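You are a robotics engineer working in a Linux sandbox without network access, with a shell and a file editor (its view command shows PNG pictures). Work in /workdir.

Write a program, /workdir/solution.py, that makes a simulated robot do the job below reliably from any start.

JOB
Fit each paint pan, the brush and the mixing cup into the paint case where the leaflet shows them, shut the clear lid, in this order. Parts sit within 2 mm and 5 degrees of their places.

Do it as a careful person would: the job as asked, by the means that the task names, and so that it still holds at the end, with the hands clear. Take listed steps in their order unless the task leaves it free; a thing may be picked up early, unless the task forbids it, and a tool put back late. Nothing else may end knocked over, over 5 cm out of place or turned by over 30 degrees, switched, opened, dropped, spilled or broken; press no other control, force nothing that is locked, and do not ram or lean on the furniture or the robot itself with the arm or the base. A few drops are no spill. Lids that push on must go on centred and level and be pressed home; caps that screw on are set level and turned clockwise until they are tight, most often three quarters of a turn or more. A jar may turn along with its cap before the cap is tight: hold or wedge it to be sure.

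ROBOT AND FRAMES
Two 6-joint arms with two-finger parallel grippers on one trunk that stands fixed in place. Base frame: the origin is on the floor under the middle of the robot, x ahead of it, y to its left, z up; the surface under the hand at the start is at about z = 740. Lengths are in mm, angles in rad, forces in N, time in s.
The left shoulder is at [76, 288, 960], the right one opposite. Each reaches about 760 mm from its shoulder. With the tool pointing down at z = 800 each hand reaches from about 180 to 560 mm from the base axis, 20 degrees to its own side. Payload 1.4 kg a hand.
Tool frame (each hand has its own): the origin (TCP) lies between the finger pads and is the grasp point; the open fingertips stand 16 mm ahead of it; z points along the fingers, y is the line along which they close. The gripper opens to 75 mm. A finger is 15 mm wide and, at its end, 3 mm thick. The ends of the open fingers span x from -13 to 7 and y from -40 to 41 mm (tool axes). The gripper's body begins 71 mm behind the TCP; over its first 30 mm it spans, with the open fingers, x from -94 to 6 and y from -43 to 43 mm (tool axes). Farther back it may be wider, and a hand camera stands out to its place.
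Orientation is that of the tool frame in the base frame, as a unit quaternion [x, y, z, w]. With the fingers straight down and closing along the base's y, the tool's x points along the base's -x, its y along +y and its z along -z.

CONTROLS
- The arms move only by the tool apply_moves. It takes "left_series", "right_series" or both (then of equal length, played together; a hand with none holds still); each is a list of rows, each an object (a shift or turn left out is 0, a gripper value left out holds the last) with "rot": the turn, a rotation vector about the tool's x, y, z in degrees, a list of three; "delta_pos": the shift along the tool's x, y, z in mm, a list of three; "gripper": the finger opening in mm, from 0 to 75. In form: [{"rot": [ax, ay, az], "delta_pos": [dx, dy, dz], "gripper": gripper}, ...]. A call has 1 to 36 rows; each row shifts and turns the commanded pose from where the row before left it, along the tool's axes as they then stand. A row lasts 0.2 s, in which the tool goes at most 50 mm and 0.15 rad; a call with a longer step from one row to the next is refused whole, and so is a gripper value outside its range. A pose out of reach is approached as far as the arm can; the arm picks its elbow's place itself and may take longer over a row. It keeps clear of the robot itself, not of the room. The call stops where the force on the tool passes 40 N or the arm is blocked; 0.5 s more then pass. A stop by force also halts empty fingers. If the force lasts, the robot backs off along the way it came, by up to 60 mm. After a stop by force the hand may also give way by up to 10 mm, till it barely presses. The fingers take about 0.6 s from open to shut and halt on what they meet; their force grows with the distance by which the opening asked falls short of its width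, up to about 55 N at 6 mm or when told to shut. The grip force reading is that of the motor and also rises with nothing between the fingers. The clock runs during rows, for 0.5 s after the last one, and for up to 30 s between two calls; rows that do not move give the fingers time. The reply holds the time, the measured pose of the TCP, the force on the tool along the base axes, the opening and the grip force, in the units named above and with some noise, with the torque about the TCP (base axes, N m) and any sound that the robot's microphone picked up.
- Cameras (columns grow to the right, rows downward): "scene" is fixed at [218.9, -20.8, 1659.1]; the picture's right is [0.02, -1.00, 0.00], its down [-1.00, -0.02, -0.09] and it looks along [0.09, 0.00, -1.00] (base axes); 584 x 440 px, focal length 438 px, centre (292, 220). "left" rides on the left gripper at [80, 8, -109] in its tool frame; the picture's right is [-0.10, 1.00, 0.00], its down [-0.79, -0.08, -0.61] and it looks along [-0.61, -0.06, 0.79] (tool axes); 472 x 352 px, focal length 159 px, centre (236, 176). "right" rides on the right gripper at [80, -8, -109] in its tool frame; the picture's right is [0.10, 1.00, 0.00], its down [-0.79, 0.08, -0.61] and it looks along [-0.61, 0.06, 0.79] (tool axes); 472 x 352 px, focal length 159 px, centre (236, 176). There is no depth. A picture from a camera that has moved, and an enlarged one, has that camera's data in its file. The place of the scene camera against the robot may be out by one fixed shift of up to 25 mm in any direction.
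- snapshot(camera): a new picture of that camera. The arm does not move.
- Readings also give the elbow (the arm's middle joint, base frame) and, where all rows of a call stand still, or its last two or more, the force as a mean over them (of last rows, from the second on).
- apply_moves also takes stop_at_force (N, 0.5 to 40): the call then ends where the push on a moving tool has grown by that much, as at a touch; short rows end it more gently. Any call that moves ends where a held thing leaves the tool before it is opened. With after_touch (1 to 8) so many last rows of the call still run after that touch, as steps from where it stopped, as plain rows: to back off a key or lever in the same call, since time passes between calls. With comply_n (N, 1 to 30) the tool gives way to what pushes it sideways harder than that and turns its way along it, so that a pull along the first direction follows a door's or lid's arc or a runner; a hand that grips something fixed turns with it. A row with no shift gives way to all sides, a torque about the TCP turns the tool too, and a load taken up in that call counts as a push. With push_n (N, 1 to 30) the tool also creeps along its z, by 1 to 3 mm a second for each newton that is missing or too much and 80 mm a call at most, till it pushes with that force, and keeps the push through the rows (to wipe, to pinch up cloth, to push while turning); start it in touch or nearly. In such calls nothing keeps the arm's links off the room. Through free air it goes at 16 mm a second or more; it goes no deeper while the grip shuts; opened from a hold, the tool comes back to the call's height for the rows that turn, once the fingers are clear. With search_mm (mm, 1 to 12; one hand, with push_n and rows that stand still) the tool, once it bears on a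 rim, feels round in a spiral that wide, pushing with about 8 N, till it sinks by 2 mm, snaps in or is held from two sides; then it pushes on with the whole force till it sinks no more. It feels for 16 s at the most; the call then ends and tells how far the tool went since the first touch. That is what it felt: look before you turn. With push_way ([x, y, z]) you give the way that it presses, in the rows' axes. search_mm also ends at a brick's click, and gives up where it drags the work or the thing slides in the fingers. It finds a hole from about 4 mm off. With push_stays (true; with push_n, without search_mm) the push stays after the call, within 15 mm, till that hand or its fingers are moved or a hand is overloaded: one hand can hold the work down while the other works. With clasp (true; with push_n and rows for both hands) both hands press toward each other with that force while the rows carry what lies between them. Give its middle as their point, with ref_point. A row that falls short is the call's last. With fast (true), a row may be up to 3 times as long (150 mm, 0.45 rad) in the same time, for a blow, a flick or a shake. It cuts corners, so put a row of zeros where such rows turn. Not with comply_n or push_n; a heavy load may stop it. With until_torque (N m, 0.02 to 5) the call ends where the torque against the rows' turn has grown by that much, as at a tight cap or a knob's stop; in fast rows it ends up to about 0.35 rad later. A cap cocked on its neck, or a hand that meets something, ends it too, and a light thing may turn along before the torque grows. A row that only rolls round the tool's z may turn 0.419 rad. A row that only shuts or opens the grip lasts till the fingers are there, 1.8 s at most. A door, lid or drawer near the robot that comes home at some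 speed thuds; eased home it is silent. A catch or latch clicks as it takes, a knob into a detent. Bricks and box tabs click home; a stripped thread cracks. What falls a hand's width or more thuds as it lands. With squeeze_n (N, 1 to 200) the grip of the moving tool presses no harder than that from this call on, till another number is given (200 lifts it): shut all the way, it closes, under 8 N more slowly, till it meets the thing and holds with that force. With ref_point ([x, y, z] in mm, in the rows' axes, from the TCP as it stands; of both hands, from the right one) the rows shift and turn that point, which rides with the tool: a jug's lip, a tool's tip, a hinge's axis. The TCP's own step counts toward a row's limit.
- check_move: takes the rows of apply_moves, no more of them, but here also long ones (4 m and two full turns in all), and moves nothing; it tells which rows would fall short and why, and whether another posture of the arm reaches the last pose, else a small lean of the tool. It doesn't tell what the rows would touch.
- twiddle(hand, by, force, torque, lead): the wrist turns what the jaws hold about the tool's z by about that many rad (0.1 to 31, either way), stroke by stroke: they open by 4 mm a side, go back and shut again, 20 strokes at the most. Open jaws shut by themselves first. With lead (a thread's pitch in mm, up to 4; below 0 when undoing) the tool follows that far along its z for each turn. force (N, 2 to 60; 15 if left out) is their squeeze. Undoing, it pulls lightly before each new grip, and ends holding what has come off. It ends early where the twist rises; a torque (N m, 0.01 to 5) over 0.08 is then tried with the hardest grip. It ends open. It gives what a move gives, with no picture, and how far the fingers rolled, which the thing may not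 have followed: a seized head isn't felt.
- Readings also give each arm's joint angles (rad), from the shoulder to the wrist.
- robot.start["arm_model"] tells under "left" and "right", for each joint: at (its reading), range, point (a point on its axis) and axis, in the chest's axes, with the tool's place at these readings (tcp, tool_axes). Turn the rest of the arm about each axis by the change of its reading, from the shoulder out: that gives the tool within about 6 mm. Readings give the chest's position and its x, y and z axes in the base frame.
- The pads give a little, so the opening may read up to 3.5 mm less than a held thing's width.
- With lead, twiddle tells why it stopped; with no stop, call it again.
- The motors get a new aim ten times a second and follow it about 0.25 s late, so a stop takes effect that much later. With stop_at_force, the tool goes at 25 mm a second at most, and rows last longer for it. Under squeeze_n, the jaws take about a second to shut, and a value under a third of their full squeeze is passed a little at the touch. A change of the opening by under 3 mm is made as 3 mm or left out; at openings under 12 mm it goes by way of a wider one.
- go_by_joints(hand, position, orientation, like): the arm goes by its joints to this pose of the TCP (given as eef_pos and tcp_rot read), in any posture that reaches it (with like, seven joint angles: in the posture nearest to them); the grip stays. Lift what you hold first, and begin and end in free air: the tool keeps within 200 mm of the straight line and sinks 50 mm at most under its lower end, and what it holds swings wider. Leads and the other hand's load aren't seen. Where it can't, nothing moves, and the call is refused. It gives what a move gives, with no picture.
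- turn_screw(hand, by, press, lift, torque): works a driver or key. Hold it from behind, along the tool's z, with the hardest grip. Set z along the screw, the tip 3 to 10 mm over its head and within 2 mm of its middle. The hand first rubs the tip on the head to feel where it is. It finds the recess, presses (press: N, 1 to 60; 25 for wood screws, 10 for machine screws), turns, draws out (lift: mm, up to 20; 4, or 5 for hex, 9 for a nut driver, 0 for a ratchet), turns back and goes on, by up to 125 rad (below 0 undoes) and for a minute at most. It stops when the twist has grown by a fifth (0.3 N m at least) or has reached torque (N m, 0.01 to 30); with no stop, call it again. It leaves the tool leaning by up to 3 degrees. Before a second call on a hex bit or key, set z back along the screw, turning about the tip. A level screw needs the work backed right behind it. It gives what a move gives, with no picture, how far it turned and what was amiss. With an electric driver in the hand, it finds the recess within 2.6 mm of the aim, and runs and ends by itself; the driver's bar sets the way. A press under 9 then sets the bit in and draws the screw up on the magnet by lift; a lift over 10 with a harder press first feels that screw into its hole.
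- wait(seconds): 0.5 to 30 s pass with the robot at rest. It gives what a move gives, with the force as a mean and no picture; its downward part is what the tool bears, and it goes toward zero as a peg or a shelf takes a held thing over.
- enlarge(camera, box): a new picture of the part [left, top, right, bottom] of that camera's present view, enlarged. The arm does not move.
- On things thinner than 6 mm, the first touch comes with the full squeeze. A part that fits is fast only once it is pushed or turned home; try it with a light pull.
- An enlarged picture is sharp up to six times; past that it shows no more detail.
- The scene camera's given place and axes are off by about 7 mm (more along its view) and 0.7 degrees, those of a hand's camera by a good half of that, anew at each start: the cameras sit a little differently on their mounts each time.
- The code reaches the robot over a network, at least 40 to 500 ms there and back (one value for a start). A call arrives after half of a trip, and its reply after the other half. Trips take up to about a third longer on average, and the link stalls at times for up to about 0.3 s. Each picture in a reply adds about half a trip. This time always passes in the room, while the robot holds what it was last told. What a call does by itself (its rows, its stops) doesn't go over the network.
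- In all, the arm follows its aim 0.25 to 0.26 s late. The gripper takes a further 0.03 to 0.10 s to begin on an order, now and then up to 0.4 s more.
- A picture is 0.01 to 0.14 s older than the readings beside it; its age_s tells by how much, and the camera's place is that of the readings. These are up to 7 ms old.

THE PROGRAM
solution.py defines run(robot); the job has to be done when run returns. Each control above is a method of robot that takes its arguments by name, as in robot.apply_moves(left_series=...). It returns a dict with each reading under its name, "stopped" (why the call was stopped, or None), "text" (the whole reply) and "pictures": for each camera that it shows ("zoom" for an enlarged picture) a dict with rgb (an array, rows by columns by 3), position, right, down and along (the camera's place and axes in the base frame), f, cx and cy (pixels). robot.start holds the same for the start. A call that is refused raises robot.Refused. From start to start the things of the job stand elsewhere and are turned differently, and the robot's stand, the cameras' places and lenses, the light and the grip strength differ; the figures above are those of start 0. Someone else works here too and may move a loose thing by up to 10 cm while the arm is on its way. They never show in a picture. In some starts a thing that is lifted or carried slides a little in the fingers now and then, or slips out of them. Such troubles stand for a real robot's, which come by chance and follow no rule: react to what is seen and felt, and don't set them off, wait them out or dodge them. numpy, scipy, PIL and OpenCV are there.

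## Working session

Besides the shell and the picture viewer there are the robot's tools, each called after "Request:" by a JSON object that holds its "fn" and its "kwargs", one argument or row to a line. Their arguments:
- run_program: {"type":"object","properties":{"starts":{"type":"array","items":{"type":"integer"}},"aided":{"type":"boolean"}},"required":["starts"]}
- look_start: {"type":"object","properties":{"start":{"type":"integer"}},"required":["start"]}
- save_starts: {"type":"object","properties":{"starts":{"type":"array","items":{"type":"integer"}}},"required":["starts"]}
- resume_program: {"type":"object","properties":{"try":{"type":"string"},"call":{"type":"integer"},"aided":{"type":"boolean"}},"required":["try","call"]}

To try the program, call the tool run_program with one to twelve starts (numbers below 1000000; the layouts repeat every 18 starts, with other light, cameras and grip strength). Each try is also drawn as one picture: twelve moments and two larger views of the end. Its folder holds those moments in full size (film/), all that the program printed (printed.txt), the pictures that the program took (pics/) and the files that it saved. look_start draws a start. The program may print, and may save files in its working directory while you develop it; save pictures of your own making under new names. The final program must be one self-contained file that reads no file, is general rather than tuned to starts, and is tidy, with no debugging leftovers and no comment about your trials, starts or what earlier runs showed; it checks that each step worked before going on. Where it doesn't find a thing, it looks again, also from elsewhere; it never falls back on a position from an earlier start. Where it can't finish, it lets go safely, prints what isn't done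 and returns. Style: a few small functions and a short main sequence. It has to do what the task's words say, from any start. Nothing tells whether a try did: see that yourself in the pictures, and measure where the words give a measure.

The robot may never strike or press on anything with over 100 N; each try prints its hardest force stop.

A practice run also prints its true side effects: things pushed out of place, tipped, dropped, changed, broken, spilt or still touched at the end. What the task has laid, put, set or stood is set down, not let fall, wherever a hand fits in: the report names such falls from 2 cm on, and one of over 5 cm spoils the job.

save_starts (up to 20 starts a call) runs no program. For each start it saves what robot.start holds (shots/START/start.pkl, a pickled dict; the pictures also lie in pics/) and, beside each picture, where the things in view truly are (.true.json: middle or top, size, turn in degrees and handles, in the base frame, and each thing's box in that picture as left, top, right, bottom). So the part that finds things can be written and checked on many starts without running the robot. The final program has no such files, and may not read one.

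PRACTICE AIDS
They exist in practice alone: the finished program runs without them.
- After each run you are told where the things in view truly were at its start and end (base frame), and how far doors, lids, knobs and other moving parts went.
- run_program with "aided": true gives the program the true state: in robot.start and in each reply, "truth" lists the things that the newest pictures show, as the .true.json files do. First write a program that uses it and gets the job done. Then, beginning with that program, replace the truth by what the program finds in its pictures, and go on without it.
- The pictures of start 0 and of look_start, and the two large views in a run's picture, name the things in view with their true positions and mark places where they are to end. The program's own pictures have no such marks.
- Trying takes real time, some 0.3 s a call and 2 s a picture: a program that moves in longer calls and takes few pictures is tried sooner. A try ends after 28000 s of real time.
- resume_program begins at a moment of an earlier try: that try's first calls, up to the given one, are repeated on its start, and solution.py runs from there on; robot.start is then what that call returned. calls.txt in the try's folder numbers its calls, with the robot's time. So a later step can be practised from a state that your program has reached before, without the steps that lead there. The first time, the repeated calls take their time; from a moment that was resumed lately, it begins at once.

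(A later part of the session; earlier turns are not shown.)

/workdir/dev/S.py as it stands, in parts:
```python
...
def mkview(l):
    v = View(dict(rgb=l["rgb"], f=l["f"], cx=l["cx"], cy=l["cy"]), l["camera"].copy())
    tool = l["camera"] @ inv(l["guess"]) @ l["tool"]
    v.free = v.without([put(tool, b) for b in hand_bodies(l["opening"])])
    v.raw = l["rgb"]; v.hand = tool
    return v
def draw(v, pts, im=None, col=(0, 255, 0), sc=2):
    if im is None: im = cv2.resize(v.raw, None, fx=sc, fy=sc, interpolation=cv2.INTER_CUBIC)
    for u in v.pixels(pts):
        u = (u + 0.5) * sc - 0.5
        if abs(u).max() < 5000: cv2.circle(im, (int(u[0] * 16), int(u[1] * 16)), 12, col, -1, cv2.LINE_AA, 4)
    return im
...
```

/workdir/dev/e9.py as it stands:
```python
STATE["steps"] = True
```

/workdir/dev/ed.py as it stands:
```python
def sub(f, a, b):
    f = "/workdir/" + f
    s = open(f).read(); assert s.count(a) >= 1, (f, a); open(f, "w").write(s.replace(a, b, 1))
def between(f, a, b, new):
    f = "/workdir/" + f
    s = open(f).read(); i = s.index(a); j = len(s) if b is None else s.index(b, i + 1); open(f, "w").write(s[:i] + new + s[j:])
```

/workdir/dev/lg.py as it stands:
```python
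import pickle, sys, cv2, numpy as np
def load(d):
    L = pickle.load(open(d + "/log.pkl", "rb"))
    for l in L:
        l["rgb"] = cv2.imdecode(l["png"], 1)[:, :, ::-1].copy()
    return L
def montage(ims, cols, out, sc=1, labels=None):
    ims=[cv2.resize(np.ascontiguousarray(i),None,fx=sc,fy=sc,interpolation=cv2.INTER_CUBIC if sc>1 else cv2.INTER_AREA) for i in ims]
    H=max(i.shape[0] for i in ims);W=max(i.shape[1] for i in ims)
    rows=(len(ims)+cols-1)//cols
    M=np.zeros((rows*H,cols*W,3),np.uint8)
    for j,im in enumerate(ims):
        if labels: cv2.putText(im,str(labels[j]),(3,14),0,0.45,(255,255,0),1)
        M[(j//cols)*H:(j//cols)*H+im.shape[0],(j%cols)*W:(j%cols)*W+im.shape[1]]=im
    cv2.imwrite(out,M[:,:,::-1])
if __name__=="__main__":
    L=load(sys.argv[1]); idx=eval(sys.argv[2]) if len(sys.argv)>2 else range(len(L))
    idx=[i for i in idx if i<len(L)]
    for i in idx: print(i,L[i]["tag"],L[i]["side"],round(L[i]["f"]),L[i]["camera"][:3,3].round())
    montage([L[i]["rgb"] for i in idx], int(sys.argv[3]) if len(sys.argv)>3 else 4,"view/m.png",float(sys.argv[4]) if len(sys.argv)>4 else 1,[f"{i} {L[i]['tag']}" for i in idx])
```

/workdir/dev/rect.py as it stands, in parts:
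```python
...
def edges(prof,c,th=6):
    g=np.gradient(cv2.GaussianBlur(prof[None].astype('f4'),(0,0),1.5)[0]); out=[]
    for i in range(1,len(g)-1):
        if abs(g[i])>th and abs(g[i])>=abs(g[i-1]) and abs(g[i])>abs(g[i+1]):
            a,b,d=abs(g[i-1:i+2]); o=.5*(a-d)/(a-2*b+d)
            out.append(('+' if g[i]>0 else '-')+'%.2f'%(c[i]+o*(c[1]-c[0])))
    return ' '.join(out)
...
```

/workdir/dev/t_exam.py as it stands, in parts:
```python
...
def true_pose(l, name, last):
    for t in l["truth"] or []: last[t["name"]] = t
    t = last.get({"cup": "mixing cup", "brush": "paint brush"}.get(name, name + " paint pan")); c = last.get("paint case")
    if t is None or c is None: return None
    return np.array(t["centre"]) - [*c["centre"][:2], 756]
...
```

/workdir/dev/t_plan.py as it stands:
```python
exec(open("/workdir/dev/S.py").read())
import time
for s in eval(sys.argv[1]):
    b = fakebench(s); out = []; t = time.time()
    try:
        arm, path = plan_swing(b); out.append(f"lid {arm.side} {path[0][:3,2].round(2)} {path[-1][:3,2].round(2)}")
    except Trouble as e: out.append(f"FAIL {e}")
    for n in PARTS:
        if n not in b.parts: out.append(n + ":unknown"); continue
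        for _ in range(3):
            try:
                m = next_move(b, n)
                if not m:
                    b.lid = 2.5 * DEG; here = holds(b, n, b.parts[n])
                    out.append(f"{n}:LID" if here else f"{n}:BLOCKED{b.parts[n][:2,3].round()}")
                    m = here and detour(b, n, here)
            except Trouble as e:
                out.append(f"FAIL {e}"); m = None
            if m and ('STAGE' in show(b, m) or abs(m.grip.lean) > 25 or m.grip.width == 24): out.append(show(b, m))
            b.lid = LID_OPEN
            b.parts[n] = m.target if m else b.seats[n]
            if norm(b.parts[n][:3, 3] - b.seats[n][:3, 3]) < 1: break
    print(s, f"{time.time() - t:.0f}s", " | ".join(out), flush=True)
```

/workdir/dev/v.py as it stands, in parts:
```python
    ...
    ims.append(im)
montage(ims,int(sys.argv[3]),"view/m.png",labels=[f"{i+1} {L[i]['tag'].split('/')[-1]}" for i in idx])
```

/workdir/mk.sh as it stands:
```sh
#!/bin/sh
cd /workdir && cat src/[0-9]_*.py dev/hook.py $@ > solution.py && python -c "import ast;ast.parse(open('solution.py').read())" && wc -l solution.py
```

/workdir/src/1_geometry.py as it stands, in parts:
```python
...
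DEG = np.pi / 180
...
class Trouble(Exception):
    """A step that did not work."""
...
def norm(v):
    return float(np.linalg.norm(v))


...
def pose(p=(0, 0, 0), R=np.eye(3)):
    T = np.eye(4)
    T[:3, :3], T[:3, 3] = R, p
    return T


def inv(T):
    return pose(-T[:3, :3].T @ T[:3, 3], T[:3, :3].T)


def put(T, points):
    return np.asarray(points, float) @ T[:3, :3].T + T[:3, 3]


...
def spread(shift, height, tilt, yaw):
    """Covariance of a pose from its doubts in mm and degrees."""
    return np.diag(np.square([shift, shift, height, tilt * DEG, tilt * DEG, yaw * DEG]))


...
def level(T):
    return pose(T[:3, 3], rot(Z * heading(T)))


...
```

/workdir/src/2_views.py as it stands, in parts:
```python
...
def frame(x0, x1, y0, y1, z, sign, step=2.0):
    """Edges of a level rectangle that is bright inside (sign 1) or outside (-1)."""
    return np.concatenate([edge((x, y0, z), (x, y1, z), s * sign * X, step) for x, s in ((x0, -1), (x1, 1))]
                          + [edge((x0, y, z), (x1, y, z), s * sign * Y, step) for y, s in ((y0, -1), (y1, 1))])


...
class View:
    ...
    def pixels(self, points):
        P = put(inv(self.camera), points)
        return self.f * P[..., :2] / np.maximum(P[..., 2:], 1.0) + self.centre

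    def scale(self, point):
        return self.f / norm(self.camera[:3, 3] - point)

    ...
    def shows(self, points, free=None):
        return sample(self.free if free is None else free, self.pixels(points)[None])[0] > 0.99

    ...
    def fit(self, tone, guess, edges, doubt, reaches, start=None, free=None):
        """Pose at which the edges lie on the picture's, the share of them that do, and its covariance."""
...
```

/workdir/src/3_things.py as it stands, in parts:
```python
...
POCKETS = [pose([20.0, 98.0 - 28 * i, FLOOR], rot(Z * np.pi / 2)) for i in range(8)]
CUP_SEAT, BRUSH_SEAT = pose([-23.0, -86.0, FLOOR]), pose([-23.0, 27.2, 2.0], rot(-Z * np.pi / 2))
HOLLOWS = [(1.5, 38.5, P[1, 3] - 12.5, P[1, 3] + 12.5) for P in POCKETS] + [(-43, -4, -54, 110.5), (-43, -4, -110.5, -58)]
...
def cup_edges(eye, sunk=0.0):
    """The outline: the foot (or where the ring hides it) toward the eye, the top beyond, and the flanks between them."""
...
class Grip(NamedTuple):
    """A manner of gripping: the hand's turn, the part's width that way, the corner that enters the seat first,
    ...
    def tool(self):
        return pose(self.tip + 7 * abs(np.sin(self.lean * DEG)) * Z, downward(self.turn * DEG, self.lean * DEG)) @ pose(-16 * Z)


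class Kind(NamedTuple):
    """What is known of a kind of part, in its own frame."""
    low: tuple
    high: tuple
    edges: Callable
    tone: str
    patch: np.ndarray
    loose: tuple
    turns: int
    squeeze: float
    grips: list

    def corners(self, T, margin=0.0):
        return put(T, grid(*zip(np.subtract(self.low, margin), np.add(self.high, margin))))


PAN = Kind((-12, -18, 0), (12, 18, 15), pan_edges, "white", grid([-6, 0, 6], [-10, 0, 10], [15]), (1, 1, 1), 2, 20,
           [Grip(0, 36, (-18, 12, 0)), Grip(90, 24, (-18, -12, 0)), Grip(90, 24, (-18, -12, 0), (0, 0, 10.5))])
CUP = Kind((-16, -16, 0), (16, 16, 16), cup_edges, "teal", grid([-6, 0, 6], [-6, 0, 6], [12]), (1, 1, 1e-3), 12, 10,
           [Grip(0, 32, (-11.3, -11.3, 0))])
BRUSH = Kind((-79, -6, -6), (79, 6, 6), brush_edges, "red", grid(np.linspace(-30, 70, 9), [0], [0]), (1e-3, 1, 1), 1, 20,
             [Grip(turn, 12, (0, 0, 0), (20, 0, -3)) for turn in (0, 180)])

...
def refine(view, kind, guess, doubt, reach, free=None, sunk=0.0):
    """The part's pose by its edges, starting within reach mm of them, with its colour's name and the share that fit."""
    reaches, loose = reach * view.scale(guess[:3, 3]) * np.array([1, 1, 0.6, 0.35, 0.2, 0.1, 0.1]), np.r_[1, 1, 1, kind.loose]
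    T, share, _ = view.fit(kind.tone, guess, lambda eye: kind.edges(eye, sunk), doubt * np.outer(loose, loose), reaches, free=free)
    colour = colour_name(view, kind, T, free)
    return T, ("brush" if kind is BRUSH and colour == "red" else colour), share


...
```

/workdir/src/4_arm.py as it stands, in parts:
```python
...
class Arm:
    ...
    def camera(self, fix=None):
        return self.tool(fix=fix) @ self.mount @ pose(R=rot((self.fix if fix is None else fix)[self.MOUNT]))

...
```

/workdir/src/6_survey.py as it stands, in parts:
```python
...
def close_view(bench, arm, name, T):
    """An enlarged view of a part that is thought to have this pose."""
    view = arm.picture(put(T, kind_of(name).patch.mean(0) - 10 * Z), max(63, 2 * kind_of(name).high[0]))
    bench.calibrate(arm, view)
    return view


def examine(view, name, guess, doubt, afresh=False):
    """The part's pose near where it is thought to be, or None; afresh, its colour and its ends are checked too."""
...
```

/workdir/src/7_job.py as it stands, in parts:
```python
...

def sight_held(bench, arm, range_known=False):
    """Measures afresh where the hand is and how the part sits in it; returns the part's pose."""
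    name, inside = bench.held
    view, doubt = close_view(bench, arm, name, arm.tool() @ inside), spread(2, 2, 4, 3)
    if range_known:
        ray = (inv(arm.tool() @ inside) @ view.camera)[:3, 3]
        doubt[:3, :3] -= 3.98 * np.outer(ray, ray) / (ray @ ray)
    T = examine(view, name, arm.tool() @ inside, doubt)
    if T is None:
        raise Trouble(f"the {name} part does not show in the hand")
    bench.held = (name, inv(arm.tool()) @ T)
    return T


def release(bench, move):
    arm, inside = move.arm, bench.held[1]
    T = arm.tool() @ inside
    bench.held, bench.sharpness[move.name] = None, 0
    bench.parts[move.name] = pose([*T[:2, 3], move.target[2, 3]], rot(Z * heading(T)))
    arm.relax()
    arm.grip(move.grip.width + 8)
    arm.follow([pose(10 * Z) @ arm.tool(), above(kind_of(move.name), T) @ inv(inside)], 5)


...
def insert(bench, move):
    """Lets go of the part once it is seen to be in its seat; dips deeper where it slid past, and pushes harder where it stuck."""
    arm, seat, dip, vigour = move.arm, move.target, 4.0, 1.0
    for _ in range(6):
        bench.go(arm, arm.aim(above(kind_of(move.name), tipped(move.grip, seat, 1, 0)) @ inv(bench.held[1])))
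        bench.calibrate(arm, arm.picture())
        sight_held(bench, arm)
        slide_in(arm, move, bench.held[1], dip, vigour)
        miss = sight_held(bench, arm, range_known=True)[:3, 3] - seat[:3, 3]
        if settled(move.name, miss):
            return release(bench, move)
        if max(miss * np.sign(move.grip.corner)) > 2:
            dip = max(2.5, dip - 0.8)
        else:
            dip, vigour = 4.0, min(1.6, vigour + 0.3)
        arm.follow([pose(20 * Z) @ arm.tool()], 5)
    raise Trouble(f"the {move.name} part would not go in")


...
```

```bash
cd /workdir && sed -i 's/pose(\[-23.0, 27.2, 2.0\]/pose([-23.0, 28.0, 2.0]/' src/3_things.py && grep -n "BRUSH_SEAT =" src/3_things.py; ls runs | tail -8; grep -nE "brush" runs/018_start17/printed.txt | sed -e 's/  */ /g' | cut -c1-220 | head -60
```

```text
7:CUP_SEAT, BRUSH_SEAT = pose([-23.0, -86.0, FLOOR]), pose([-23.0, 28.0, 2.0], rot(-Z * np.pi / 2))
015_start10
015_start2
016_start10
016_start2
017_start2
017_start4
018_start0
018_start17
284:[1250s #162] MOVE brush left w12 o28 lean 12 tip -3 [-130. 178. -10.] -> [-23. 27. 2.] -90
285:[1259s #164] sight_loose brush [-128.4 177.7 -12.5] yaw -35.3 tilt [-0.5 0.3] | guess [-130.3 177.9 -10. ] sh 0.75 op 28.2 true [-137. 183. -16.] yaw -35.0 tilt 0.0
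287:[1263s #165] sight_loose brush [-129.7 178.9 -15.1] yaw -35.3 tilt [ 0.6 -0.4] | guess [-128.4 177.7 -12.5] sh 0.78 op 28.2 true [-137. 183. -16.] yaw -35.0 tilt 0.0
289:[1267s #166] sight_loose brush [-130.6 179.6 -15.5] yaw -35.4 tilt [ 0.2 -0.1] | guess [-129.7 178.9 -15.1] sh 0.73 op 28.2 true [-137. 183. -16.] yaw -35.0 tilt 0.0
291:[1271s #167] sight_loose brush [-126.8 176.8 -17. ] yaw -35.3 tilt [ 1.2 -0.8] | guess [-130.6 179.6 -15.5] sh 0.78 op 28.2 true [-137. 183. -16.] yaw -35.0 tilt 0.0
292:[1284s #169] sight_held brush [-22.9 24.1 25.3] yaw -90.1 tilt [-0.4 -2. ] | guess [-22.7 24.1 24.9] sh 0.80 op 10.9 true [-23. 37. 24.] yaw -90.0 tilt 1.0
298:[1293s #170] sight_held brush [-23.4 27.1 -1.7] yaw -89.6 tilt [-0.1 -0.5] | guess [-23.3 27.3 -1.8] sh 0.81 op 10.9 true [-23. 40. -4.] yaw -90.0 tilt 1.0
299:[1298s #171] in_seat brush [-23.4 27.3 -0.5] yaw -90.3 tilt [-0. -4.8] | guess [-23. 27.2 2. ] sh 0.88 op 19.8 true [-23. 40. -5.] yaw -90.0 tilt 1.0
300:[1305s #173] in_seat brush [-23.5 31.5 -0.2] yaw -90.5 tilt [-0. -4.4] | guess [-23. 27.2 2. ] sh 0.89 op 74.6 true [-23. 40. -5.] yaw -90.0 tilt 1.0
301:[1305s #173] MOVE brush left w12 o20 lean 22 tip -3 [-23. 27. 2.] -> [-23. 27. 2.] -90
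302:[1315s #175] sight_loose brush [-23.6 28.1 -2.4] yaw -90.3 tilt [ 0. -2.6] | guess [-23.4 27.1 2. ] sh 0.83 op 19.8 true [-23. 40. -5.] yaw -90.0 tilt 1.0
304:[1319s #176] sight_loose brush [-24.1 31.6 -2.1] yaw -91.0 tilt [0. 0.2] | guess [-23.6 28.1 -2.4] sh 0.72 op 19.8 true [-23. 40. -5.] yaw -90.0 tilt 1.0
306:[1323s #177] sight_loose brush [-24.4 36.3 -1.7] yaw -90.9 tilt [0. 1.5] | guess [-24.1 31.6 -2.1] sh 0.78 op 19.8 true [-24. 40. -6.] yaw -90.0 tilt 10.0
308:[1327s #178] sight_loose brush [-24.5 35.7 -1.9] yaw -90.9 tilt [0. 1.5] | guess [-24.4 36.3 -1.7] sh 0.72 op 19.8 true [-24. 40. -6.] yaw -90.0 tilt 11.0
309:[1333s #180] sight_held brush [-22. 26.7 29.1] yaw -89.9 tilt [-0.5 0.9] | guess [-21.7 26.3 29. ] sh 0.94 op 11.2 true [-20. 29. 26.] yaw -90.0 tilt 12.0
315:[1342s #181] sight_held brush [-23.3 26.7 -0.6] yaw -89.4 tilt [0. 0.6] | guess [-23.4 27.2 -0.6] sh 0.86 op 11.2 true [-23. 30. -5.] yaw -90.0 tilt 12.0
316:[1347s #182] in_seat brush [-23.1 30.5 0.6] yaw -90.3 tilt [0. 0.7] | guess [-23. 27.2 2. ] sh 0.91 op 20.2 true [-23. 30. -5.] yaw -90.0 tilt 11.0
317:[1354s #184] in_seat brush [-22.3 30.9 1.1] yaw -90.6 tilt [0. 0.8] | guess [-23. 27.2 2. ] sh 0.99 op 74.9 true [-23. 30. -5.] yaw -90.0 tilt 11.0
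318:[1354s #184] MOVE brush left w12 o20 lean 22 tip -3 [-23. 27. 2.] -> [-23. 27. 2.] -90
319:[1364s #186] sight_loose brush [-23.1 30. -0.7] yaw -90.3 tilt [-0. 1.] | guess [-23.3 26.7 2. ] sh 0.97 op 20.8 true [-23. 30. -5.] yaw -90.0 tilt 11.0
321:[1368s #187] sight_loose brush [-23.6 28.7 -0.3] yaw -90.9 tilt [0. 1.5] | guess [-23.1 30. -0.7] sh 0.75 op 20.8 true [-23. 30. -5.] yaw -90.0 tilt 11.0
323:[1372s #188] sight_loose brush [-23. 28.5 -1. ] yaw -89.2 tilt [0. 1.2] | guess [-23.6 28.7 -0.3] sh 0.79 op 20.8 true [-23. 30. -5.] yaw -90.0 tilt 11.0
324:[1378s #190] sight_held brush [-26.1 26.9 23.8] yaw -89.5 tilt [0.8 1.1] | guess [-26. 27.4 23.1] sh 0.92 op 10.9 true [-26. 30. 20.] yaw -90.0 tilt 10.0
330:[1388s #191] sight_held brush [-23.2 26.2 -0.7] yaw -89.8 tilt [0.2 1.2] | guess [-23.2 26.8 -0.5] sh 0.90 op 10.9 true [-23. 30. -5.] yaw -91.0 tilt 11.0
331:[1393s #192] in_seat brush [-23.3 29.8 1.1] yaw -90.2 tilt [0. 0.] | guess [-23. 27.2 2. ] sh 0.90 op 19.8 true [-23. 30. -5.] yaw -90.0 tilt 11.0
332:[1400s #194] in_seat brush [-23.5 29.8 1.3] yaw -89.8 tilt [-0. 0.5] | guess [-23. 27.2 2. ] sh 1.00 op 74.9 true [-23. 30. -5.] yaw -90.0 tilt 11.0
333:[1400s #194] MOVE brush left w12 o20 lean 22 tip -3 [-23. 26. 2.] -> [-23. 27. 2.] -90
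334:[1411s #196] sight_loose brush [-23.4 28.6 -0.1] yaw -90.2 tilt [0. 1.5] | guess [-23.2 26.2 2. ] sh 0.90 op 21.1 true [-23. 30. -5.] yaw -90.0 tilt 11.0
336:[1415s #197] sight_loose brush [-23.8 27.3 -1. ] yaw -90.5 tilt [0. 1.8] | guess [-23.4 28.6 -0.1] sh 0.75 op 21.1 true [-23. 30. -5.] yaw -90.0 tilt 11.0
337:[1421s #199] sight_held brush [-24.8 25.9 24.4] yaw -90.1 tilt [0.4 1. ] | guess [-24.7 27.1 22.8] sh 0.89 op 10.9 true [-24. 29. 21.] yaw -91.0 tilt 11.0
343:[1430s #200] sight_held brush [-23.5 26.9 -1. ] yaw -89.5 tilt [0.1 1. ] | guess [-23.5 27.4 -0.9] sh 0.89 op 10.9 true [-23. 31. -5.] yaw -91.0 tilt 12.0
344:[1436s #201] in_seat brush [-23.1 30.3 0.8] yaw -90.2 tilt [0. 0.4] | guess [-23. 27.2 2. ] sh 0.88 op 19.8 true [-23. 31. -4.] yaw -90.0 tilt 0.0
345:[1443s #203] in_seat brush [-22.6 31.2 0.3] yaw -89.7 tilt [ 0. -2.2] | guess [-23. 27.2 2. ] sh 0.99 op 74.9 true [-23. 31. -4.] yaw -90.0 tilt 0.0
346:[1443s #203] MOVE brush left w12 o20 lean 22 tip -3 [-24. 27. 2.] -> [-23. 27. 2.] -90
347:[1453s #205] sight_loose brush [-23.2 29.7 -0.3] yaw -90.2 tilt [-0. 1.1] | guess [-23.5 26.9 2. ] sh 0.92 op 21.1 true [-23. 31. -4.] yaw -90.0 tilt 0.0
349:[1457s #206] sight_loose brush [-23.6 28.6 0.3] yaw -90.8 tilt [0. 1.5] | guess [-23.2 29.7 -0.3] sh 0.76 op 21.1 true [-23. 31. -4.] yaw -90.0 tilt 0.0
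351:[1461s #207] sight_loose brush [-24.3 27.7 -1.1] yaw -90.5 tilt [0. 1.9] | guess [-23.6 28.6 0.3] sh 0.77 op 21.1 true [-23. 31. -4.] yaw -90.0 tilt 1.0
352:[1467s #209] sight_held brush [-22.3 25.1 26.1] yaw -89.9 tilt [-0.2 1.5] | guess [-22.3 25.1 26.4] sh 0.92 op 10.9 true [-22. 28. 23.] yaw -90.0 tilt 2.0
358:[1476s #210] sight_held brush [-23.1 26.9 -0.1] yaw -89.5 tilt [0.1 0.5] | guess [-23. 27.4 0.2] sh 0.86 op 10.9 true [-23. 31. -4.] yaw -90.0 tilt 2.0
359:[1481s #211] in_seat brush [-23.8 30.2 0.8] yaw -90.0 tilt [0. 0.5] | guess [-23. 27.2 2. ] sh 0.97 op 19.8 true [-24. 31. -5.] yaw -90.0 tilt 9.0
360:[1487s #213] in_seat brush [-22.9 30.1 -0.1] yaw -90.2 tilt [0. 1.1] | guess [-23. 27.2 2. ] sh 0.98 op 74.9 true [-24. 31. -5.] yaw -90.0 tilt 9.0
361:[1487s #213] MOVE brush left w12 o20 lean 22 tip -3 [-23. 27. 2.] -> [-23. 27. 2.] -90
362:[1496s #215] sight_loose brush [-23.9 29.6 -0.4] yaw -90.0 tilt [-0. 0.9] | guess [-23.1 26.9 2. ] sh 1.00 op 21.1 true [-24. 31. -5.] yaw -90.0 tilt 9.0
364:[1500s #216] sight_loose brush [-24.3 27.7 -0.8] yaw -90.6 tilt [0. 1.8] | guess [-23.9 29.6 -0.4] sh 0.74 op 21.1 true [-24. 31. -5.] yaw -90.0 tilt 9.0
365:[1506s #218] sight_held brush [-20.8 23.7 33.9] yaw -89.8 tilt [-0.5 1.3] | guess [-20.8 22.9 31.6] sh 0.91 op 10.9 true [-21. 26. 28.] yaw -90.0 tilt 9.0
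371:[1515s #219] sight_held brush [-23.2 26.3 -0.7] yaw -89.9 tilt [-0. 1.3] | guess [-23.1 27.2 0.2] sh 0.92 op 10.9 true [-23. 30. -5.] yaw -91.0 tilt 9.0
372:[1521s #220] in_seat brush [-23.4 29.1 1.1] yaw -90.4 tilt [0. 0.2] | guess [-23. 27.2 2. ] sh 0.94 op 19.8 true [-23. 30. -5.] yaw -90.0 tilt 11.0
373:[1541s #222] in_seat brush [-23.3 28.3 2.6] yaw -89.8 tilt [ 0. -2.3] | guess [-23. 27.2 2. ] sh 1.00 op 74.9 true [-23. 30. -5.] yaw -90.0 tilt 11.0
562:[2186s #326] in_seat brush [-21.7 31. 1.1] yaw -89.6 tilt [ 0. -0.9] | guess [-23. 27.2 2. ] sh 0.93 op 74.9 true [-23. 30. -5.] yaw -90.0 tilt 11.0
574:[2213s #336] in_seat brush [-23.1 32.8 1.1] yaw -90.3 tilt [0. 0.5] | guess [-23. 27.2 2. ] sh 0.91 op 74.9 true [-23. 30. -5.] yaw -90.0 tilt 11.0
575:[2218s #338] in_seat brush [-23.1 32.4 0.9] yaw -90.4 tilt [0. 0.4] | guess [-23. 27.2 2. ] sh 0.93 op 74.9 true [-23. 30. -5.] yaw -90.0 tilt 11.0
578:[2224s #342] in_seat brush [-24.6 32.3 0.9] yaw -91.1 tilt [-0. -0.8] | guess [-23. 27.2 2. ] sh 0.91 op 74.9 true [-23. 30. -5.] yaw -90.0 tilt 11.0
579:[2244s #344] in_seat brush [-23.5 28.8 3. ] yaw -89.9 tilt [ 0. -0.6] | guess [-23. 27.2 2. ] sh 0.96 op 74.9 true [-23. 30. -5.] yaw -90.0 tilt 11.0
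580:[2244s #344] MOVE brush left w12 o20 lean 22 tip -3 [-23. 27. 2.] -> [-23. 27. 2.] -90
581:[2270s #346] sight_loose brush [-23.5 27.3 0.1] yaw -90.3 tilt [0. 1.5] | guess [-23. 27.2 2. ] sh 0.96 op 21.1 true [-23. 30. -5.] yaw -90.0 tilt 11.0
583:[2274s #347] sight_loose brush [-23.3 26.3 0.1] yaw -89.3 tilt [-0. 1.4] | guess [-23.5 27.3 0.1] sh 0.72 op 21.1 true [-23. 30. -5.] yaw -90.0 tilt 11.0
584:[2280s #349] sight_held brush [-25.5 24.8 21.9] yaw -89.8 tilt [0.6 1. ] | guess [-25.6 26.8 20.5] sh 0.86 op 10.9 true [-25. 29. 17.] yaw -90.0 tilt 11.0
590:[2289s #350] sight_held brush [-23.1 26.8 -0.3] yaw -89.4 tilt [0. 0.3] | guess [-22.9 27.4 0.3] sh 0.85 op 10.9 true [-23. 32. -5.] yaw -90.0 tilt 11.0
591:[2294s #351] in_seat brush [-23.1 30.4 0.6] yaw -90.2 tilt [0. 0.3] | guess [-23. 27.2 2. ] sh 0.88 op 19.8 true [-23. 32. -5.] yaw -90.0 tilt 11.0
592:[2308s #353] in_seat brush [-22.1 31. 1. ] yaw -90.2 tilt [0. 0.5] | guess [-23. 27.2 2. ] sh 0.98 op 74.9 true [-23. 32. -5.] yaw -90.0 tilt 11.0
```

```bash
cd /workdir && time python dev/t_exam.py brush 017_start2 017_start4 018_start0 018_start17 2>&1 | tail -40
```

```text
017_start2 97 sight_loose brush new [-14.9  37.5  -0. ] old [0.  0.6 0.1]
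017_start2 103 sight_heldL brush new [-0.5 -1.2 -2.5] old [-0.4 -1.5 -3.7]
018_start17 169 sight_held brush new [ 0.4 -3.1 -4. ] old [  0.1 -12.9  -5.7]
018_start17 170 sight_heldL brush new [-0.1 -5.1 -3.4] old [ -0.4 -12.9  -5.7]
018_start17 180 sight_held brush new [-1.7  0.3 -2.1] old [-2.  -2.3 -4.9]
018_start17 190 sight_held brush new [ 0.  -2.1 -2. ] old [-0.1 -3.1 -3.2]
018_start17 191 sight_heldL brush new [-0.1 -2.4 -2.4] old [-0.2 -3.8 -3.7]
018_start17 199 sight_held brush new [-0.7 -2.  -3.3] old [-0.8 -3.1 -4.6]
018_start17 200 sight_heldL brush new [-0.4 -2.7 -2.5] old [-0.5 -4.1 -4. ]
018_start17 336 _seat brush new [ 0.   4.6 -1.6] old [-0.1  2.8 -0.9]
018_start17 338 _seat brush new [ 0.1  4.5 -2.1] old [-0.1  2.4 -1.1]
018_start17 349 sight_held brush new [-0.5 -4.4 -3.3] old [-0.5 -4.2 -3.1]
018_start17 350 sight_heldL brush new [ 0.  -3.8 -1.7] old [-0.1 -5.2 -3.3]
018_start17 360 sight_loose brush new [ -0.1 -43.7  -3.2] old [-0.3 -4.1 -4.1]
018_start17 370 sight_loose brush new [ -0.2 -45.5  -3.2] old [-0.5 -7.1 -5.4]
018_start17 385 sight_heldL brush new [-0.1 -2.9 -2.6] old [-0.2 -4.4 -4.3]
018_start17 395 sight_loose brush new [ -0.1 -41.9  -3. ] old [ -0.2 -42.2  -3.6]
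018_start17 396 sight_loose brush new [ -0.5 -46.7  -3.5] old [ -0.6 -47.5  -4.8]
018_start17 397 sight_loose brush new [ -0.3 -45.2  -3.1] old [ -0.7 -46.3  -5.1]
018_start17 400 sight_loose brush new [ -1.1 -41.   -1.7] old [-1.1 -1.2 -3.2]
sight_loose 50 [1.96 3.58] [41.15 42.34]
sight_held 12 [2.3  4.09] [4.93 5.77]
sight_heldL 12 [2.64 5.5 ] [4.11 6.18]
_seat 48 [0.87 1.59] [1.99 2.93]
real	0m45.799s
user	0m44.618s
sys	0m0.295s
```

```bash
cd /workdir && cat > dev/t_rest.py <<'EOF'
exec(open("/workdir/dev/S.py").read())
def true_pose(l, last):
    for t in l["truth"] or []: last[t["name"]] = t
    t = last.get("paint brush"); c = last.get("paint case")
    if t is None or c is None: return None
    return np.array(t["centre"]) - [*c["centre"][:2], 756]
for run in sys.argv[1:]:
    last = {}
    for i, l in enumerate(load("runs/" + run)):
        p = true_pose(l, last)
        if l.get("name") != "brush" or p is None: continue
        if not ("sight_held" in l["tag"] and l["part_guess"][2, 3] < 8 or "_seat" in l["tag"]): continue
        v = mkview(l); g = level(l["part_guess"]); g[2, 3] = 2
        T = examine(v, "brush", g, spread(3, 0.2, 0.2, 3))
        print(run, i + 1, l["tag"].split("/")[-2], "true", p, "err", None if T is None else (T[:3, 3] - p).round(1), "cam", v.camera[:3, 3].round(), "f", round(v.f))
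EOF
python dev/t_rest.py 017_start2 017_start4 018_start0 018_start17 016_start2 016_start10
```

```text
017_start2 103 sight_held true [-23.  27.   4.] err [-0.5 -1.  -2. ] cam [-21.  80. 125.] f 290
017_start2 104 in_seat true [-23.  28.   2.] err [-0.4  0.2  0. ] cam [-22.  80. 143.] f 314
017_start2 121 in_seat true [-23.  28.   2.] err [-0.4 -0.2  0.1] cam [ 36. -18. 216.] f 401
017_start4 91 sight_held true [-23.  26.   2.] err [-0.5  0.9 -0.1] cam [-17. -93. 106.] f 289
017_start4 92 in_seat true [-23.  26.   2.] err [-0.4  0.2  0.1] cam [-18. -93. 124.] f 312
017_start4 110 in_seat true [-23.  27.   2.] err [-0.3 -0.2 -0.1] cam [-94. -78. 166.] f 351
018_start0 129 sight_held true [-23.  26.   3.] err [-0.4  1.6 -1.1] cam [-15. -69. 125.] f 231
018_start0 130 in_seat true [-23.  25.   2.] err [-0.3  1.5 -0. ] cam [-16. -68. 149.] f 258
018_start0 147 in_seat true [-23.  26.   2.] err [-0.5  0.3 -0. ] cam [ 43. -70. 187.] f 300
018_start17 170 sight_held true [-23.  40.   4.] err [-0.  -0.6 -2. ] cam [-14. 120. 105.] f 240
018_start17 171 in_seat true [-23.  40.   2.] err [-0.1 -0.1  0. ] cam [-15. 120. 127.] f 258
018_start17 173 in_seat true [-23.  40.   2.] err [-0.1 -0.5  0. ] cam [  0. 106. 163.] f 268
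018_start17 181 sight_held true [-23.  30.   4.] err [-0.  -1.1 -2.1] cam [-14. 125.  88.] f 228
018_start17 182 in_seat true [-23.  30.   2.] err [0.2 1.3 0. ] cam [-14. 125. 110.] f 243
018_start17 184 in_seat true [-23.  30.   2.] err [0.3 1.1 0. ] cam [-90.  88. 150.] f 261
018_start17 191 sight_held true [-23.  30.   3.] err [ 0.  -1.3 -1.1] cam [-13. 126.  89.] f 230
018_start17 192 in_seat true [-23.  30.   2.] err [-0.   0.1  0. ] cam [-12. 126. 115.] f 248
018_start17 194 in_seat true [-23.  30.   2.] err [-0.2  0.   0. ] cam [ 37. 100. 146.] f 235
018_start17 200 sight_held true [-23.  31.   3.] err [-0.2 -1.4 -1.1] cam [-14. 127.  89.] f 231
018_start17 201 in_seat true [-23.  31.   2.] err [ 0.2 -0.1  0. ] cam [-13. 127. 116.] f 250
018_start17 203 in_seat true [-23.  31.   2.] err [ 0.2  0.1 -0. ] cam [-43.  98. 164.] f 258
018_start17 210 sight_held true [-23.  31.   4.] err [ 0.1 -2.3 -2.1] cam [-13. 126.  91.] f 230
018_start17 211 in_seat true [-24.  31.   2.] err [ 0.4 -0.1  0. ] cam [-12. 125. 118.] f 250
018_start17 213 in_seat true [-24.  31.   2.] err [ 0.5 -0.3  0. ] cam [-63.  96. 153.] f 258
018_start17 219 sight_held true [-23.  30.   2.] err [ 0.1 -1.1 -0. ] cam [-13. 127.  87.] f 229
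018_start17 220 in_seat true [-23.  30.   2.] err [-0.2 -0.5  0. ] cam [-12. 127. 114.] f 248
018_start17 222 in_seat true [-23.  30.   2.] err [-0.1 -1.   0.1] cam [-62.  -8. 173.] f 216
018_start17 326 in_seat true [-23.  30.   2.] err [ 0.1 -0.7  0.1] cam [-123. -136.  110.] f 297
018_start17 336 in_seat true [-23.  30.   2.] err [-0.1 -1.   0.1] cam [ -31. -112.   93.] f 208
018_start17 338 in_seat true [-23.  30.   2.] err [-0.2 -0.9  0. ] cam [ -35. -114.  110.] f 220
018_start17 342 in_seat true [-23.  30.   2.] err [-0.3 -0.4  0. ] cam [  38. -143.   75.] f 240
018_start17 344 in_seat true [-23.  30.   2.] err [ 0.  -0.8  0.1] cam [-111.    6.  160.] f 248
018_start17 350 sight_held true [-23.  32.   3.] err [ 0.1 -3.3 -1.1] cam [-14. 129.  90.] f 233
018_start17 351 in_seat true [-23.  32.   2.] err [ 0.2 -0.8  0. ] cam [-13. 130. 111.] f 250
018_start17 353 in_seat true [-23.  32.   2.] err [ 0.3 -0.7  0. ] cam [-99.  95. 145.] f 234
018_start17 356 in_seat true [-23.  32.   2.] err [ 0.1 -1.7  0. ] cam [-15. 127. 113.] f 247
018_start17 358 in_seat true [-23.  32.   2.] err [ 0.1 -0.2  0.1] cam [  7.  76. 161.] f 244
018_start17 361 in_seat true [-23.  32.   2.] err [ 0.2 -0.5  0. ] cam [-12. 112. 133.] f 258
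018_start17 363 in_seat true [-23.  32.   2.] err [ 0.1 -0.5  0.1] cam [ 19.  72. 168.] f 266
018_start17 366 in_seat true [-23.  32.   2.] err [ 0.1 -1.4  0. ] cam [-15. 129. 112.] f 247
018_start17 368 in_seat true [-23.  32.   2.] err [ 0.2 -0.2  0.1] cam [-25.  91. 167.] f 273
018_start17 371 in_seat true [-23.  32.   2.] err [ 0.2 -0.5  0. ] cam [-13. 128. 111.] f 246
018_start17 373 in_seat true [-23.  32.   2.] err [ 0.2 -0.2  0.1] cam [-63.  34. 174.] f 254
018_start17 376 in_seat true [-23.  32.   2.] err [ 0.3 -0.7  0.1] cam [-114.   53.  202.] f 317
018_start17 378 in_seat true [-23.  32.   2.] err [ 0.2 -0.5 -0. ] cam [-50.  55. 175.] f 236
018_start17 385 sight_held true [-23.  31.   4.] err [-0.  -2.6 -2.1] cam [-14. 125.  91.] f 230
018_start17 386 in_seat true [-23.  31.   2.] err [0.2 0.4 0. ] cam [-14. 126. 113.] f 246
018_start17 388 in_seat true [-23.  31.   2.] err [ 0.3  0.4 -0. ] cam [-55.  93. 165.] f 264
018_start17 391 in_seat true [-23.  31.   2.] err [0.2 0.1 0. ] cam [-14. 126. 115.] f 246
018_start17 393 in_seat true [-23.  31.   2.] err [0.3 0.1 0.1] cam [-99.  62. 151.] f 249
018_start17 407 sight_held true [-23.  29.   3.] err [-0.4 -1.  -1. ] cam [-14. 107. 111.] f 232
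018_start17 408 in_seat true [-23.  29.   2.] err [0.2 0.3 0. ] cam [-14. 107. 132.] f 253
018_start17 410 in_seat true [-23.  29.   2.] err [0.3 0.2 0.1] cam [-90. -41. 151.] f 206
018_start17 420 in_seat true [-23.  29.   2.] err [0.2 0.1 0.1] cam [-65. -51. 191.] f 237
018_start17 422 in_seat true [-23.  29.   2.] err [0.2 0.1 0.1] cam [-65. -51. 191.] f 237
018_start17 424 in_seat true [-23.  29.   2.] err [0.5 0.1 0. ] cam [-137.   69.  139.] f 234
018_start17 428 in_seat true [-23.  29.   2.] err [0.7 0.7 0. ] cam [-142. -142.   99.] f 268
018_start17 438 in_seat true [-23.  29.   2.] err [0.3 0.1 0. ] cam [ -56. -131.  142.] f 225
018_start17 443 in_seat true [-23.  29.   2.] err [ 0.6  0.3 -0. ] cam [-112.   24.  114.] f 159
018_start17 445 in_seat true [-23.  29.   2.] err [ 0.3 -0.   0.1] cam [-52. -24. 171.] f 234
016_start10 114 sight_held true [-22.  27.   3.] err [-1.2 -0.5 -1. ] cam [-14.  72. 127.] f 285
016_start10 115 check_seat true [-22.  28.   2.] err [-1.  -0.6  0. ] cam [-14.  71. 148.] f 316
016_start10 145 check_seat true [-23.  27.   2.] err [-0.1  0.8 -0. ] cam [ 28. -73. 173.] f 353
```

```bash
cd /workdir && python - <<'EOF'
exec(open("dev/ed.py").read())
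f="src/3_things.py"
sub(f,"[15]), (1, 1, 1), 2, 20,","[15]), (1,) * 6, 2, 20,")
sub(f,"[12]), (1, 1, 1e-3), 12, 10,","[12]), (1,) * 5 + (1e-3,), 12, 10,")
sub(f,"""[0], [0]), (1e-3, 1, 1), 1, 20,
             [Grip(turn, 12, (0, 0, 0), (20, 0, -3)) for turn in (0, 180)])""","""[0], [0]),
             (1, 1, 0.2, 1e-3, 0.2, 1), 1, 20, [Grip(turn, 12, (0, 0, 0), (20, 0, -4)) for turn in (0, 180)])""")
sub(f,"""    reaches, loose = reach * view.scale(guess[:3, 3]) * np.array([1, 1, 0.6, 0.35, 0.2, 0.1, 0.1]), np.r_[1, 1, 1, kind.loose]
    T, share, _ = view.fit(kind.tone, guess, lambda eye: kind.edges(eye, sunk), doubt * np.outer(loose, loose), reaches, free=free)
""","""    reaches = reach * view.scale(guess[:3, 3]) * np.array([1, 1, 0.6, 0.35, 0.2, 0.1, 0.1])
    doubt = doubt * np.outer(kind.trust, kind.trust)
    T, share, _ = view.fit(kind.tone, guess, lambda eye: kind.edges(eye, sunk), doubt, reaches, free=free)
""")
sub(f,"    loose: tuple\n","    trust: tuple\n")
sub(f,'''"""What is known of a kind of part, in its own frame."""''','''"""What is known of a kind of part, in its own frame; trust is how far a picture may change each number of its pose."""''')
f="dev/t_exam.py"
sub(f,"""        T = examine(""","""        if who == "sight_held" and l["part_guess"][2, 3] < 8:
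            ray = (inv(l["part_guess"]) @ v.camera)[:3, 3]; doubt[:3, :3] -= 3.98 * np.outer(ray, ray) / (ray @ ray)
        T = examine(""")
EOF
(python dev/t_exam.py cup 017_start2 017_start4 018_start0 018_start17 016_start2 016_start10 > /tmp/a.txt 2>&1 &
python dev/t_exam.py red,orange,yellow,green,blue,purple,brown,black 017_start2 017_start4 018_start0 018_start17 > /tmp/b.txt 2>&1; wait); cat /tmp/a.txt /tmp/b.txt; nproc; python dev/t_plan.py "range(18)" | cut -c1-60 | tail -3
```

```text
017_start2 106 sight_loose cup new [-3.9 -1.5 -2.8] old [-3.5 -1.2 -3.9]
017_start2 110 sight_heldL cup new [ 2.5  2.4 -2.8] old [-1.9  1.1 -1.4]
018_start0 136 sight_heldL cup new [ 1.3  1.2 -2.7] old [-1.   0.8 -0.9]
018_start17 247 sight_loose cup new [ 6.5 -0.7 -0.7] old [ 8.6 -0.4 -1.5]
018_start17 253 sight_held cup new [ 2.5  1.2 -0.1] old [ 3.6  2.  -0.8]
018_start17 257 sight_heldL cup new [ 0.9  2.  -1.8] old [ 3.2  3.5 -3.8]
018_start17 259 sight_held cup new [2.4 1.8 0. ] old [ 2.1  1.6 -0.1]
018_start17 262 sight_held cup new [2.8 1.4 0.7] old [3.2 1.6 0.4]
018_start17 288 sight_held cup new [ 2.5  1.2 -0.2] old [ 3.1  1.7 -0.6]
018_start17 299 sight_held cup new [1.9 2.  0.7] old [ 3.2  2.8 -0.1]
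018_start17 300 sight_heldL cup new [ 3.5  2.7 -2.1] old [ 3.4  2.9 -2.5]
018_start17 315 sight_heldL cup new [ 2.9  2.1 -2.3] old [ 0.6  0.6 -1.4]
016_start10 121 sight_heldL cup new None old [ 2.1  4.3 -1.1]
016_start10 124 sight_heldL cup new None old [ 1.1  2.5 -0.5]
016_start10 127 sight_heldL cup new None old None
016_start10 134 sight_heldL cup new None old [ 0.2 -0.2 -0.7]
sight_loose 21 [3.17 4.36] [4.98 5.43]
sight_held 25 [1.69 2.91] [2.82 4.13]
sight_heldL 21 [2.11 3.06] [4.25 5.38]
_seat 13 [1.04 0.8 ] [2.05 2.03]
017_start2 25 sight_loose orange new None old None
017_start2 27 sight_loose orange new [-5.7  0.5  0.8] old [-5.7  0.5  0.8]
017_start2 54 sight_loose blue new [2.7 1.3 4.1] old [2.7 1.3 4.1]
017_start4 74 sight_loose black new [-2.2  5.7  0.6] old [-2.2  5.7  0.6]
017_start4 75 sight_loose black new [-0.7  5.4  1.3] old [-0.7  5.4  1.3]
017_start4 76 sight_loose black new [-0.4  5.6  1.2] old [-0.4  5.6  1.2]
018_start0 33 sight_loose red new [-0.9 -5.8  1.2] old [-0.9 -5.8  1.2]
018_start0 53 sight_heldL yellow new [-0.   2.9 -0.9] old [-0.   2.2 -0.4]
018_start0 56 sight_heldL yellow new [-0.1  2.7 -0.6] old [-0.1  2.6 -0.6]
018_start0 59 sight_heldL yellow new [-0.   3.1 -0.9] old [-0.   2.6 -0.6]
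018_start0 62 sight_heldL yellow new [-0.   3.1 -0.9] old [-0.   2.2 -0.3]
018_start0 65 sight_heldL yellow new [-0.1  2.5 -0.5] old [-0.1  2.7 -0.6]
018_start0 68 sight_heldL yellow new [-0.1  3.2 -1. ] old [-0.1  2.4 -0.4]
018_start0 76 sight_heldL yellow new [-0.9  2.8 -0.4] old [-0.9  1.2  0.6]
018_start17 14 sight_loose red new [ 0.8 -4.2 -2.9] old [ 0.8 -4.2 -2.9]
018_start17 140 sight_loose brown new None old None
018_start17 150 sight_heldL brown new [ 3.5 -0.5  0.1] old [ 2.8 -0.4  0.4]
018_start17 319 _seat orange new [-3.1 -2.2  2.8] old [-3.1 -2.2  2.8]
018_start17 320 _seat yellow new [-5.1 -4.3  4.3] old [-5.1 -4.3  4.3]
018_start17 321 _seat green new [-5.6 -3.9  4.6] old [-5.6 -3.9  4.6]
018_start17 322 _seat blue new [-4.3 -1.5  3.9] old [-4.3 -1.5  3.9]
018_start17 328 _seat orange new [-2.  -0.6  1.9] old [-2.  -0.6  1.9]
018_start17 331 _seat yellow new [-0.1 -2.6  0.8] old [-0.1 -2.6  0.8]
018_start17 332 _seat green new [-3.7 -2.9  1.6] old [-1.5 -3.   1.1]
018_start17 339 _seat green new [-1.6 -0.9  3.3] old [-1.6 -0.9  3.3]
018_start17 431 _seat orange new [-1.2 -0.1  3.1] old [-1.2 -0.1  3.1]
018_start17 440 _seat orange new [-1.5 -0.   2.8] old [-1.5 -0.   2.8]
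sight_loose 122 [2.4 2.4] [4.04 4.04]
sight_held 57 [1.04 1.04] [1.63 1.63]
sight_heldL 57 [0.99 1.09] [2.83 2.24]
_seat 90 [1.17 1.17] [2.7 2.7]
2
15 10s lid left [ 0.41  0.   -0.91] [ 0.77  0.   -0.64] | re
16 11s lid right [ 0.59  0.   -0.81] [ 0.77  0.   -0.64] | r
17 7s lid left [ 0.57 -0.21 -0.79] [ 0.75 -0.21 -0.63] | red
```

```bash
cd /workdir && grep -n "trust" src/3_things.py | cut -c1-140 && cat > dev/t_cupv.py <<'EOF'
exec(open("/workdir/dev/S.py").read())
ims = []
for spec in sys.argv[1:]:
    run, idx = spec.split(":")
    L = load("runs/" + run); last = {}
    for i, l in enumerate(L):
        for t in l["truth"] or []: last[t["name"]] = t
        if str(i + 1) not in idx.split(","): continue
        v = mkview(l); p = np.array(last["mixing cup"]["centre"]) - [*last["paint case"]["centre"][:2], 756]
        T = examine(v, "cup", l["part_guess"], spread(2, 2, 4, 3))
        im = cv2.resize(v.raw, None, fx=2, fy=2, interpolation=cv2.INTER_CUBIC)
        if T is not None:
            sunk = np.clip(-T[2, 3], 0, 6.5) * (norm(T[:2, 3] - CUP_SEAT[:2, 3]) < 5)
            e = cup_edges(inv(T) @ v.camera[:, 3], sunk)[:, 0]; P = put(T, e)
            draw(v, P[v.shows(P)], im, (255, 0, 0))
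            print(run, i + 1, (put(T, [0, 0, 8]) - p).round(1), "tilt", (T[:2, 2] / DEG).round(1), "true tilt", last["mixing cup"]["tilt"], p)
        c = ((v.pixels(put(l["part_guess"], [0, 0, 8])) + .5) * 2).astype(int)
        ims.append(cv2.resize(cv2.getRectSubPix(im, (400, 400), tuple(map(float, c))), (400, 400)))
while len(ims) % 3: ims.append(ims[0] * 0)
cv2.imwrite("view/m.png", np.vstack([np.hstack(ims[i:i + 3]) for i in range(0, len(ims), 3)])[:, :, ::-1])
EOF
python dev/t_cupv.py 018_start17:253,288,300 016_start10:121,127 017_start2:110
```

```text
77:    """What is known of a kind of part, in its own frame; trust is how far a picture may change each number of its pose."""
83:    trust: tuple
126:    doubt = doubt * np.outer(kind.trust, kind.trust)
018_start17 253 [ 2.5  1.2 -0.1] tilt [-11.4 -11. ] true tilt 14 [-26. -89.  26.]
018_start17 288 [ 2.5  1.2 -0.2] tilt [ -7.9 -10.9] true tilt 12 [-30. -85.  31.]
018_start17 300 [-0.4  0.4  0.2] tilt [-6.7 -4. ] true tilt 6 [-24. -86.   2.]
016_start10 121 [ 1.2  2.3 -0.2] tilt [1.5 6.8] true tilt 9 [-23. -87.   6.]
017_start2 110 [-4.4  0.9  1.9] tilt [-6.3 -0.5] true tilt 6 [-23. -87.   4.]
```

View /workdir/view/m.png

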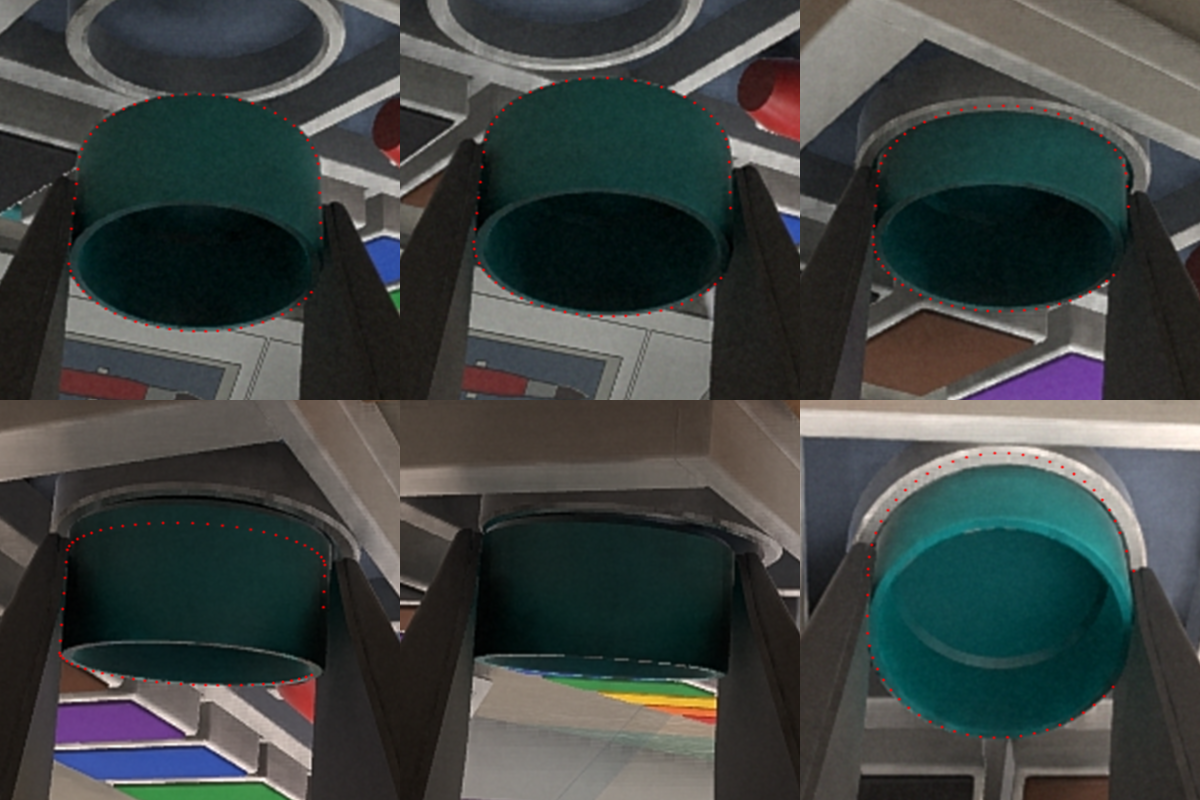

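```bash
cd /workdir && python - <<'EOF'
exec(open("dev/ed.py").read())
f="src/7_job.py"
between(f,"def sight_held(","def release(",'''def sight_held(bench, arm, lowered=False):
    """Measures afresh where the hand is and how the part sits in it; returns the part's pose.

    A lowered part is half hidden: it is taken to be as far from the camera as before, or wholly unmoved in the fingers."""
    name, inside = bench.held
    view, doubt = close_view(bench, arm, name, arm.tool() @ inside), spread(2, 2, 4, 3)
    guess = arm.tool() @ inside
    if lowered:
        ray = (inv(guess) @ view.camera)[:3, 3]
        doubt[:3, :3] -= 3.98 * np.outer(ray, ray) / (ray @ ray)
    T = examine(view, name, guess, doubt)
    if T is None and not lowered:
        raise Trouble(f"the {name} part does not show in the hand")
    T = guess if T is None else T
    bench.held = (name, inv(arm.tool()) @ T)
    return T


''')
sub(f,"range_known=True","lowered=True")
EOF
./mk.sh dev/e9.py
```

```text
1541 solution.py
```

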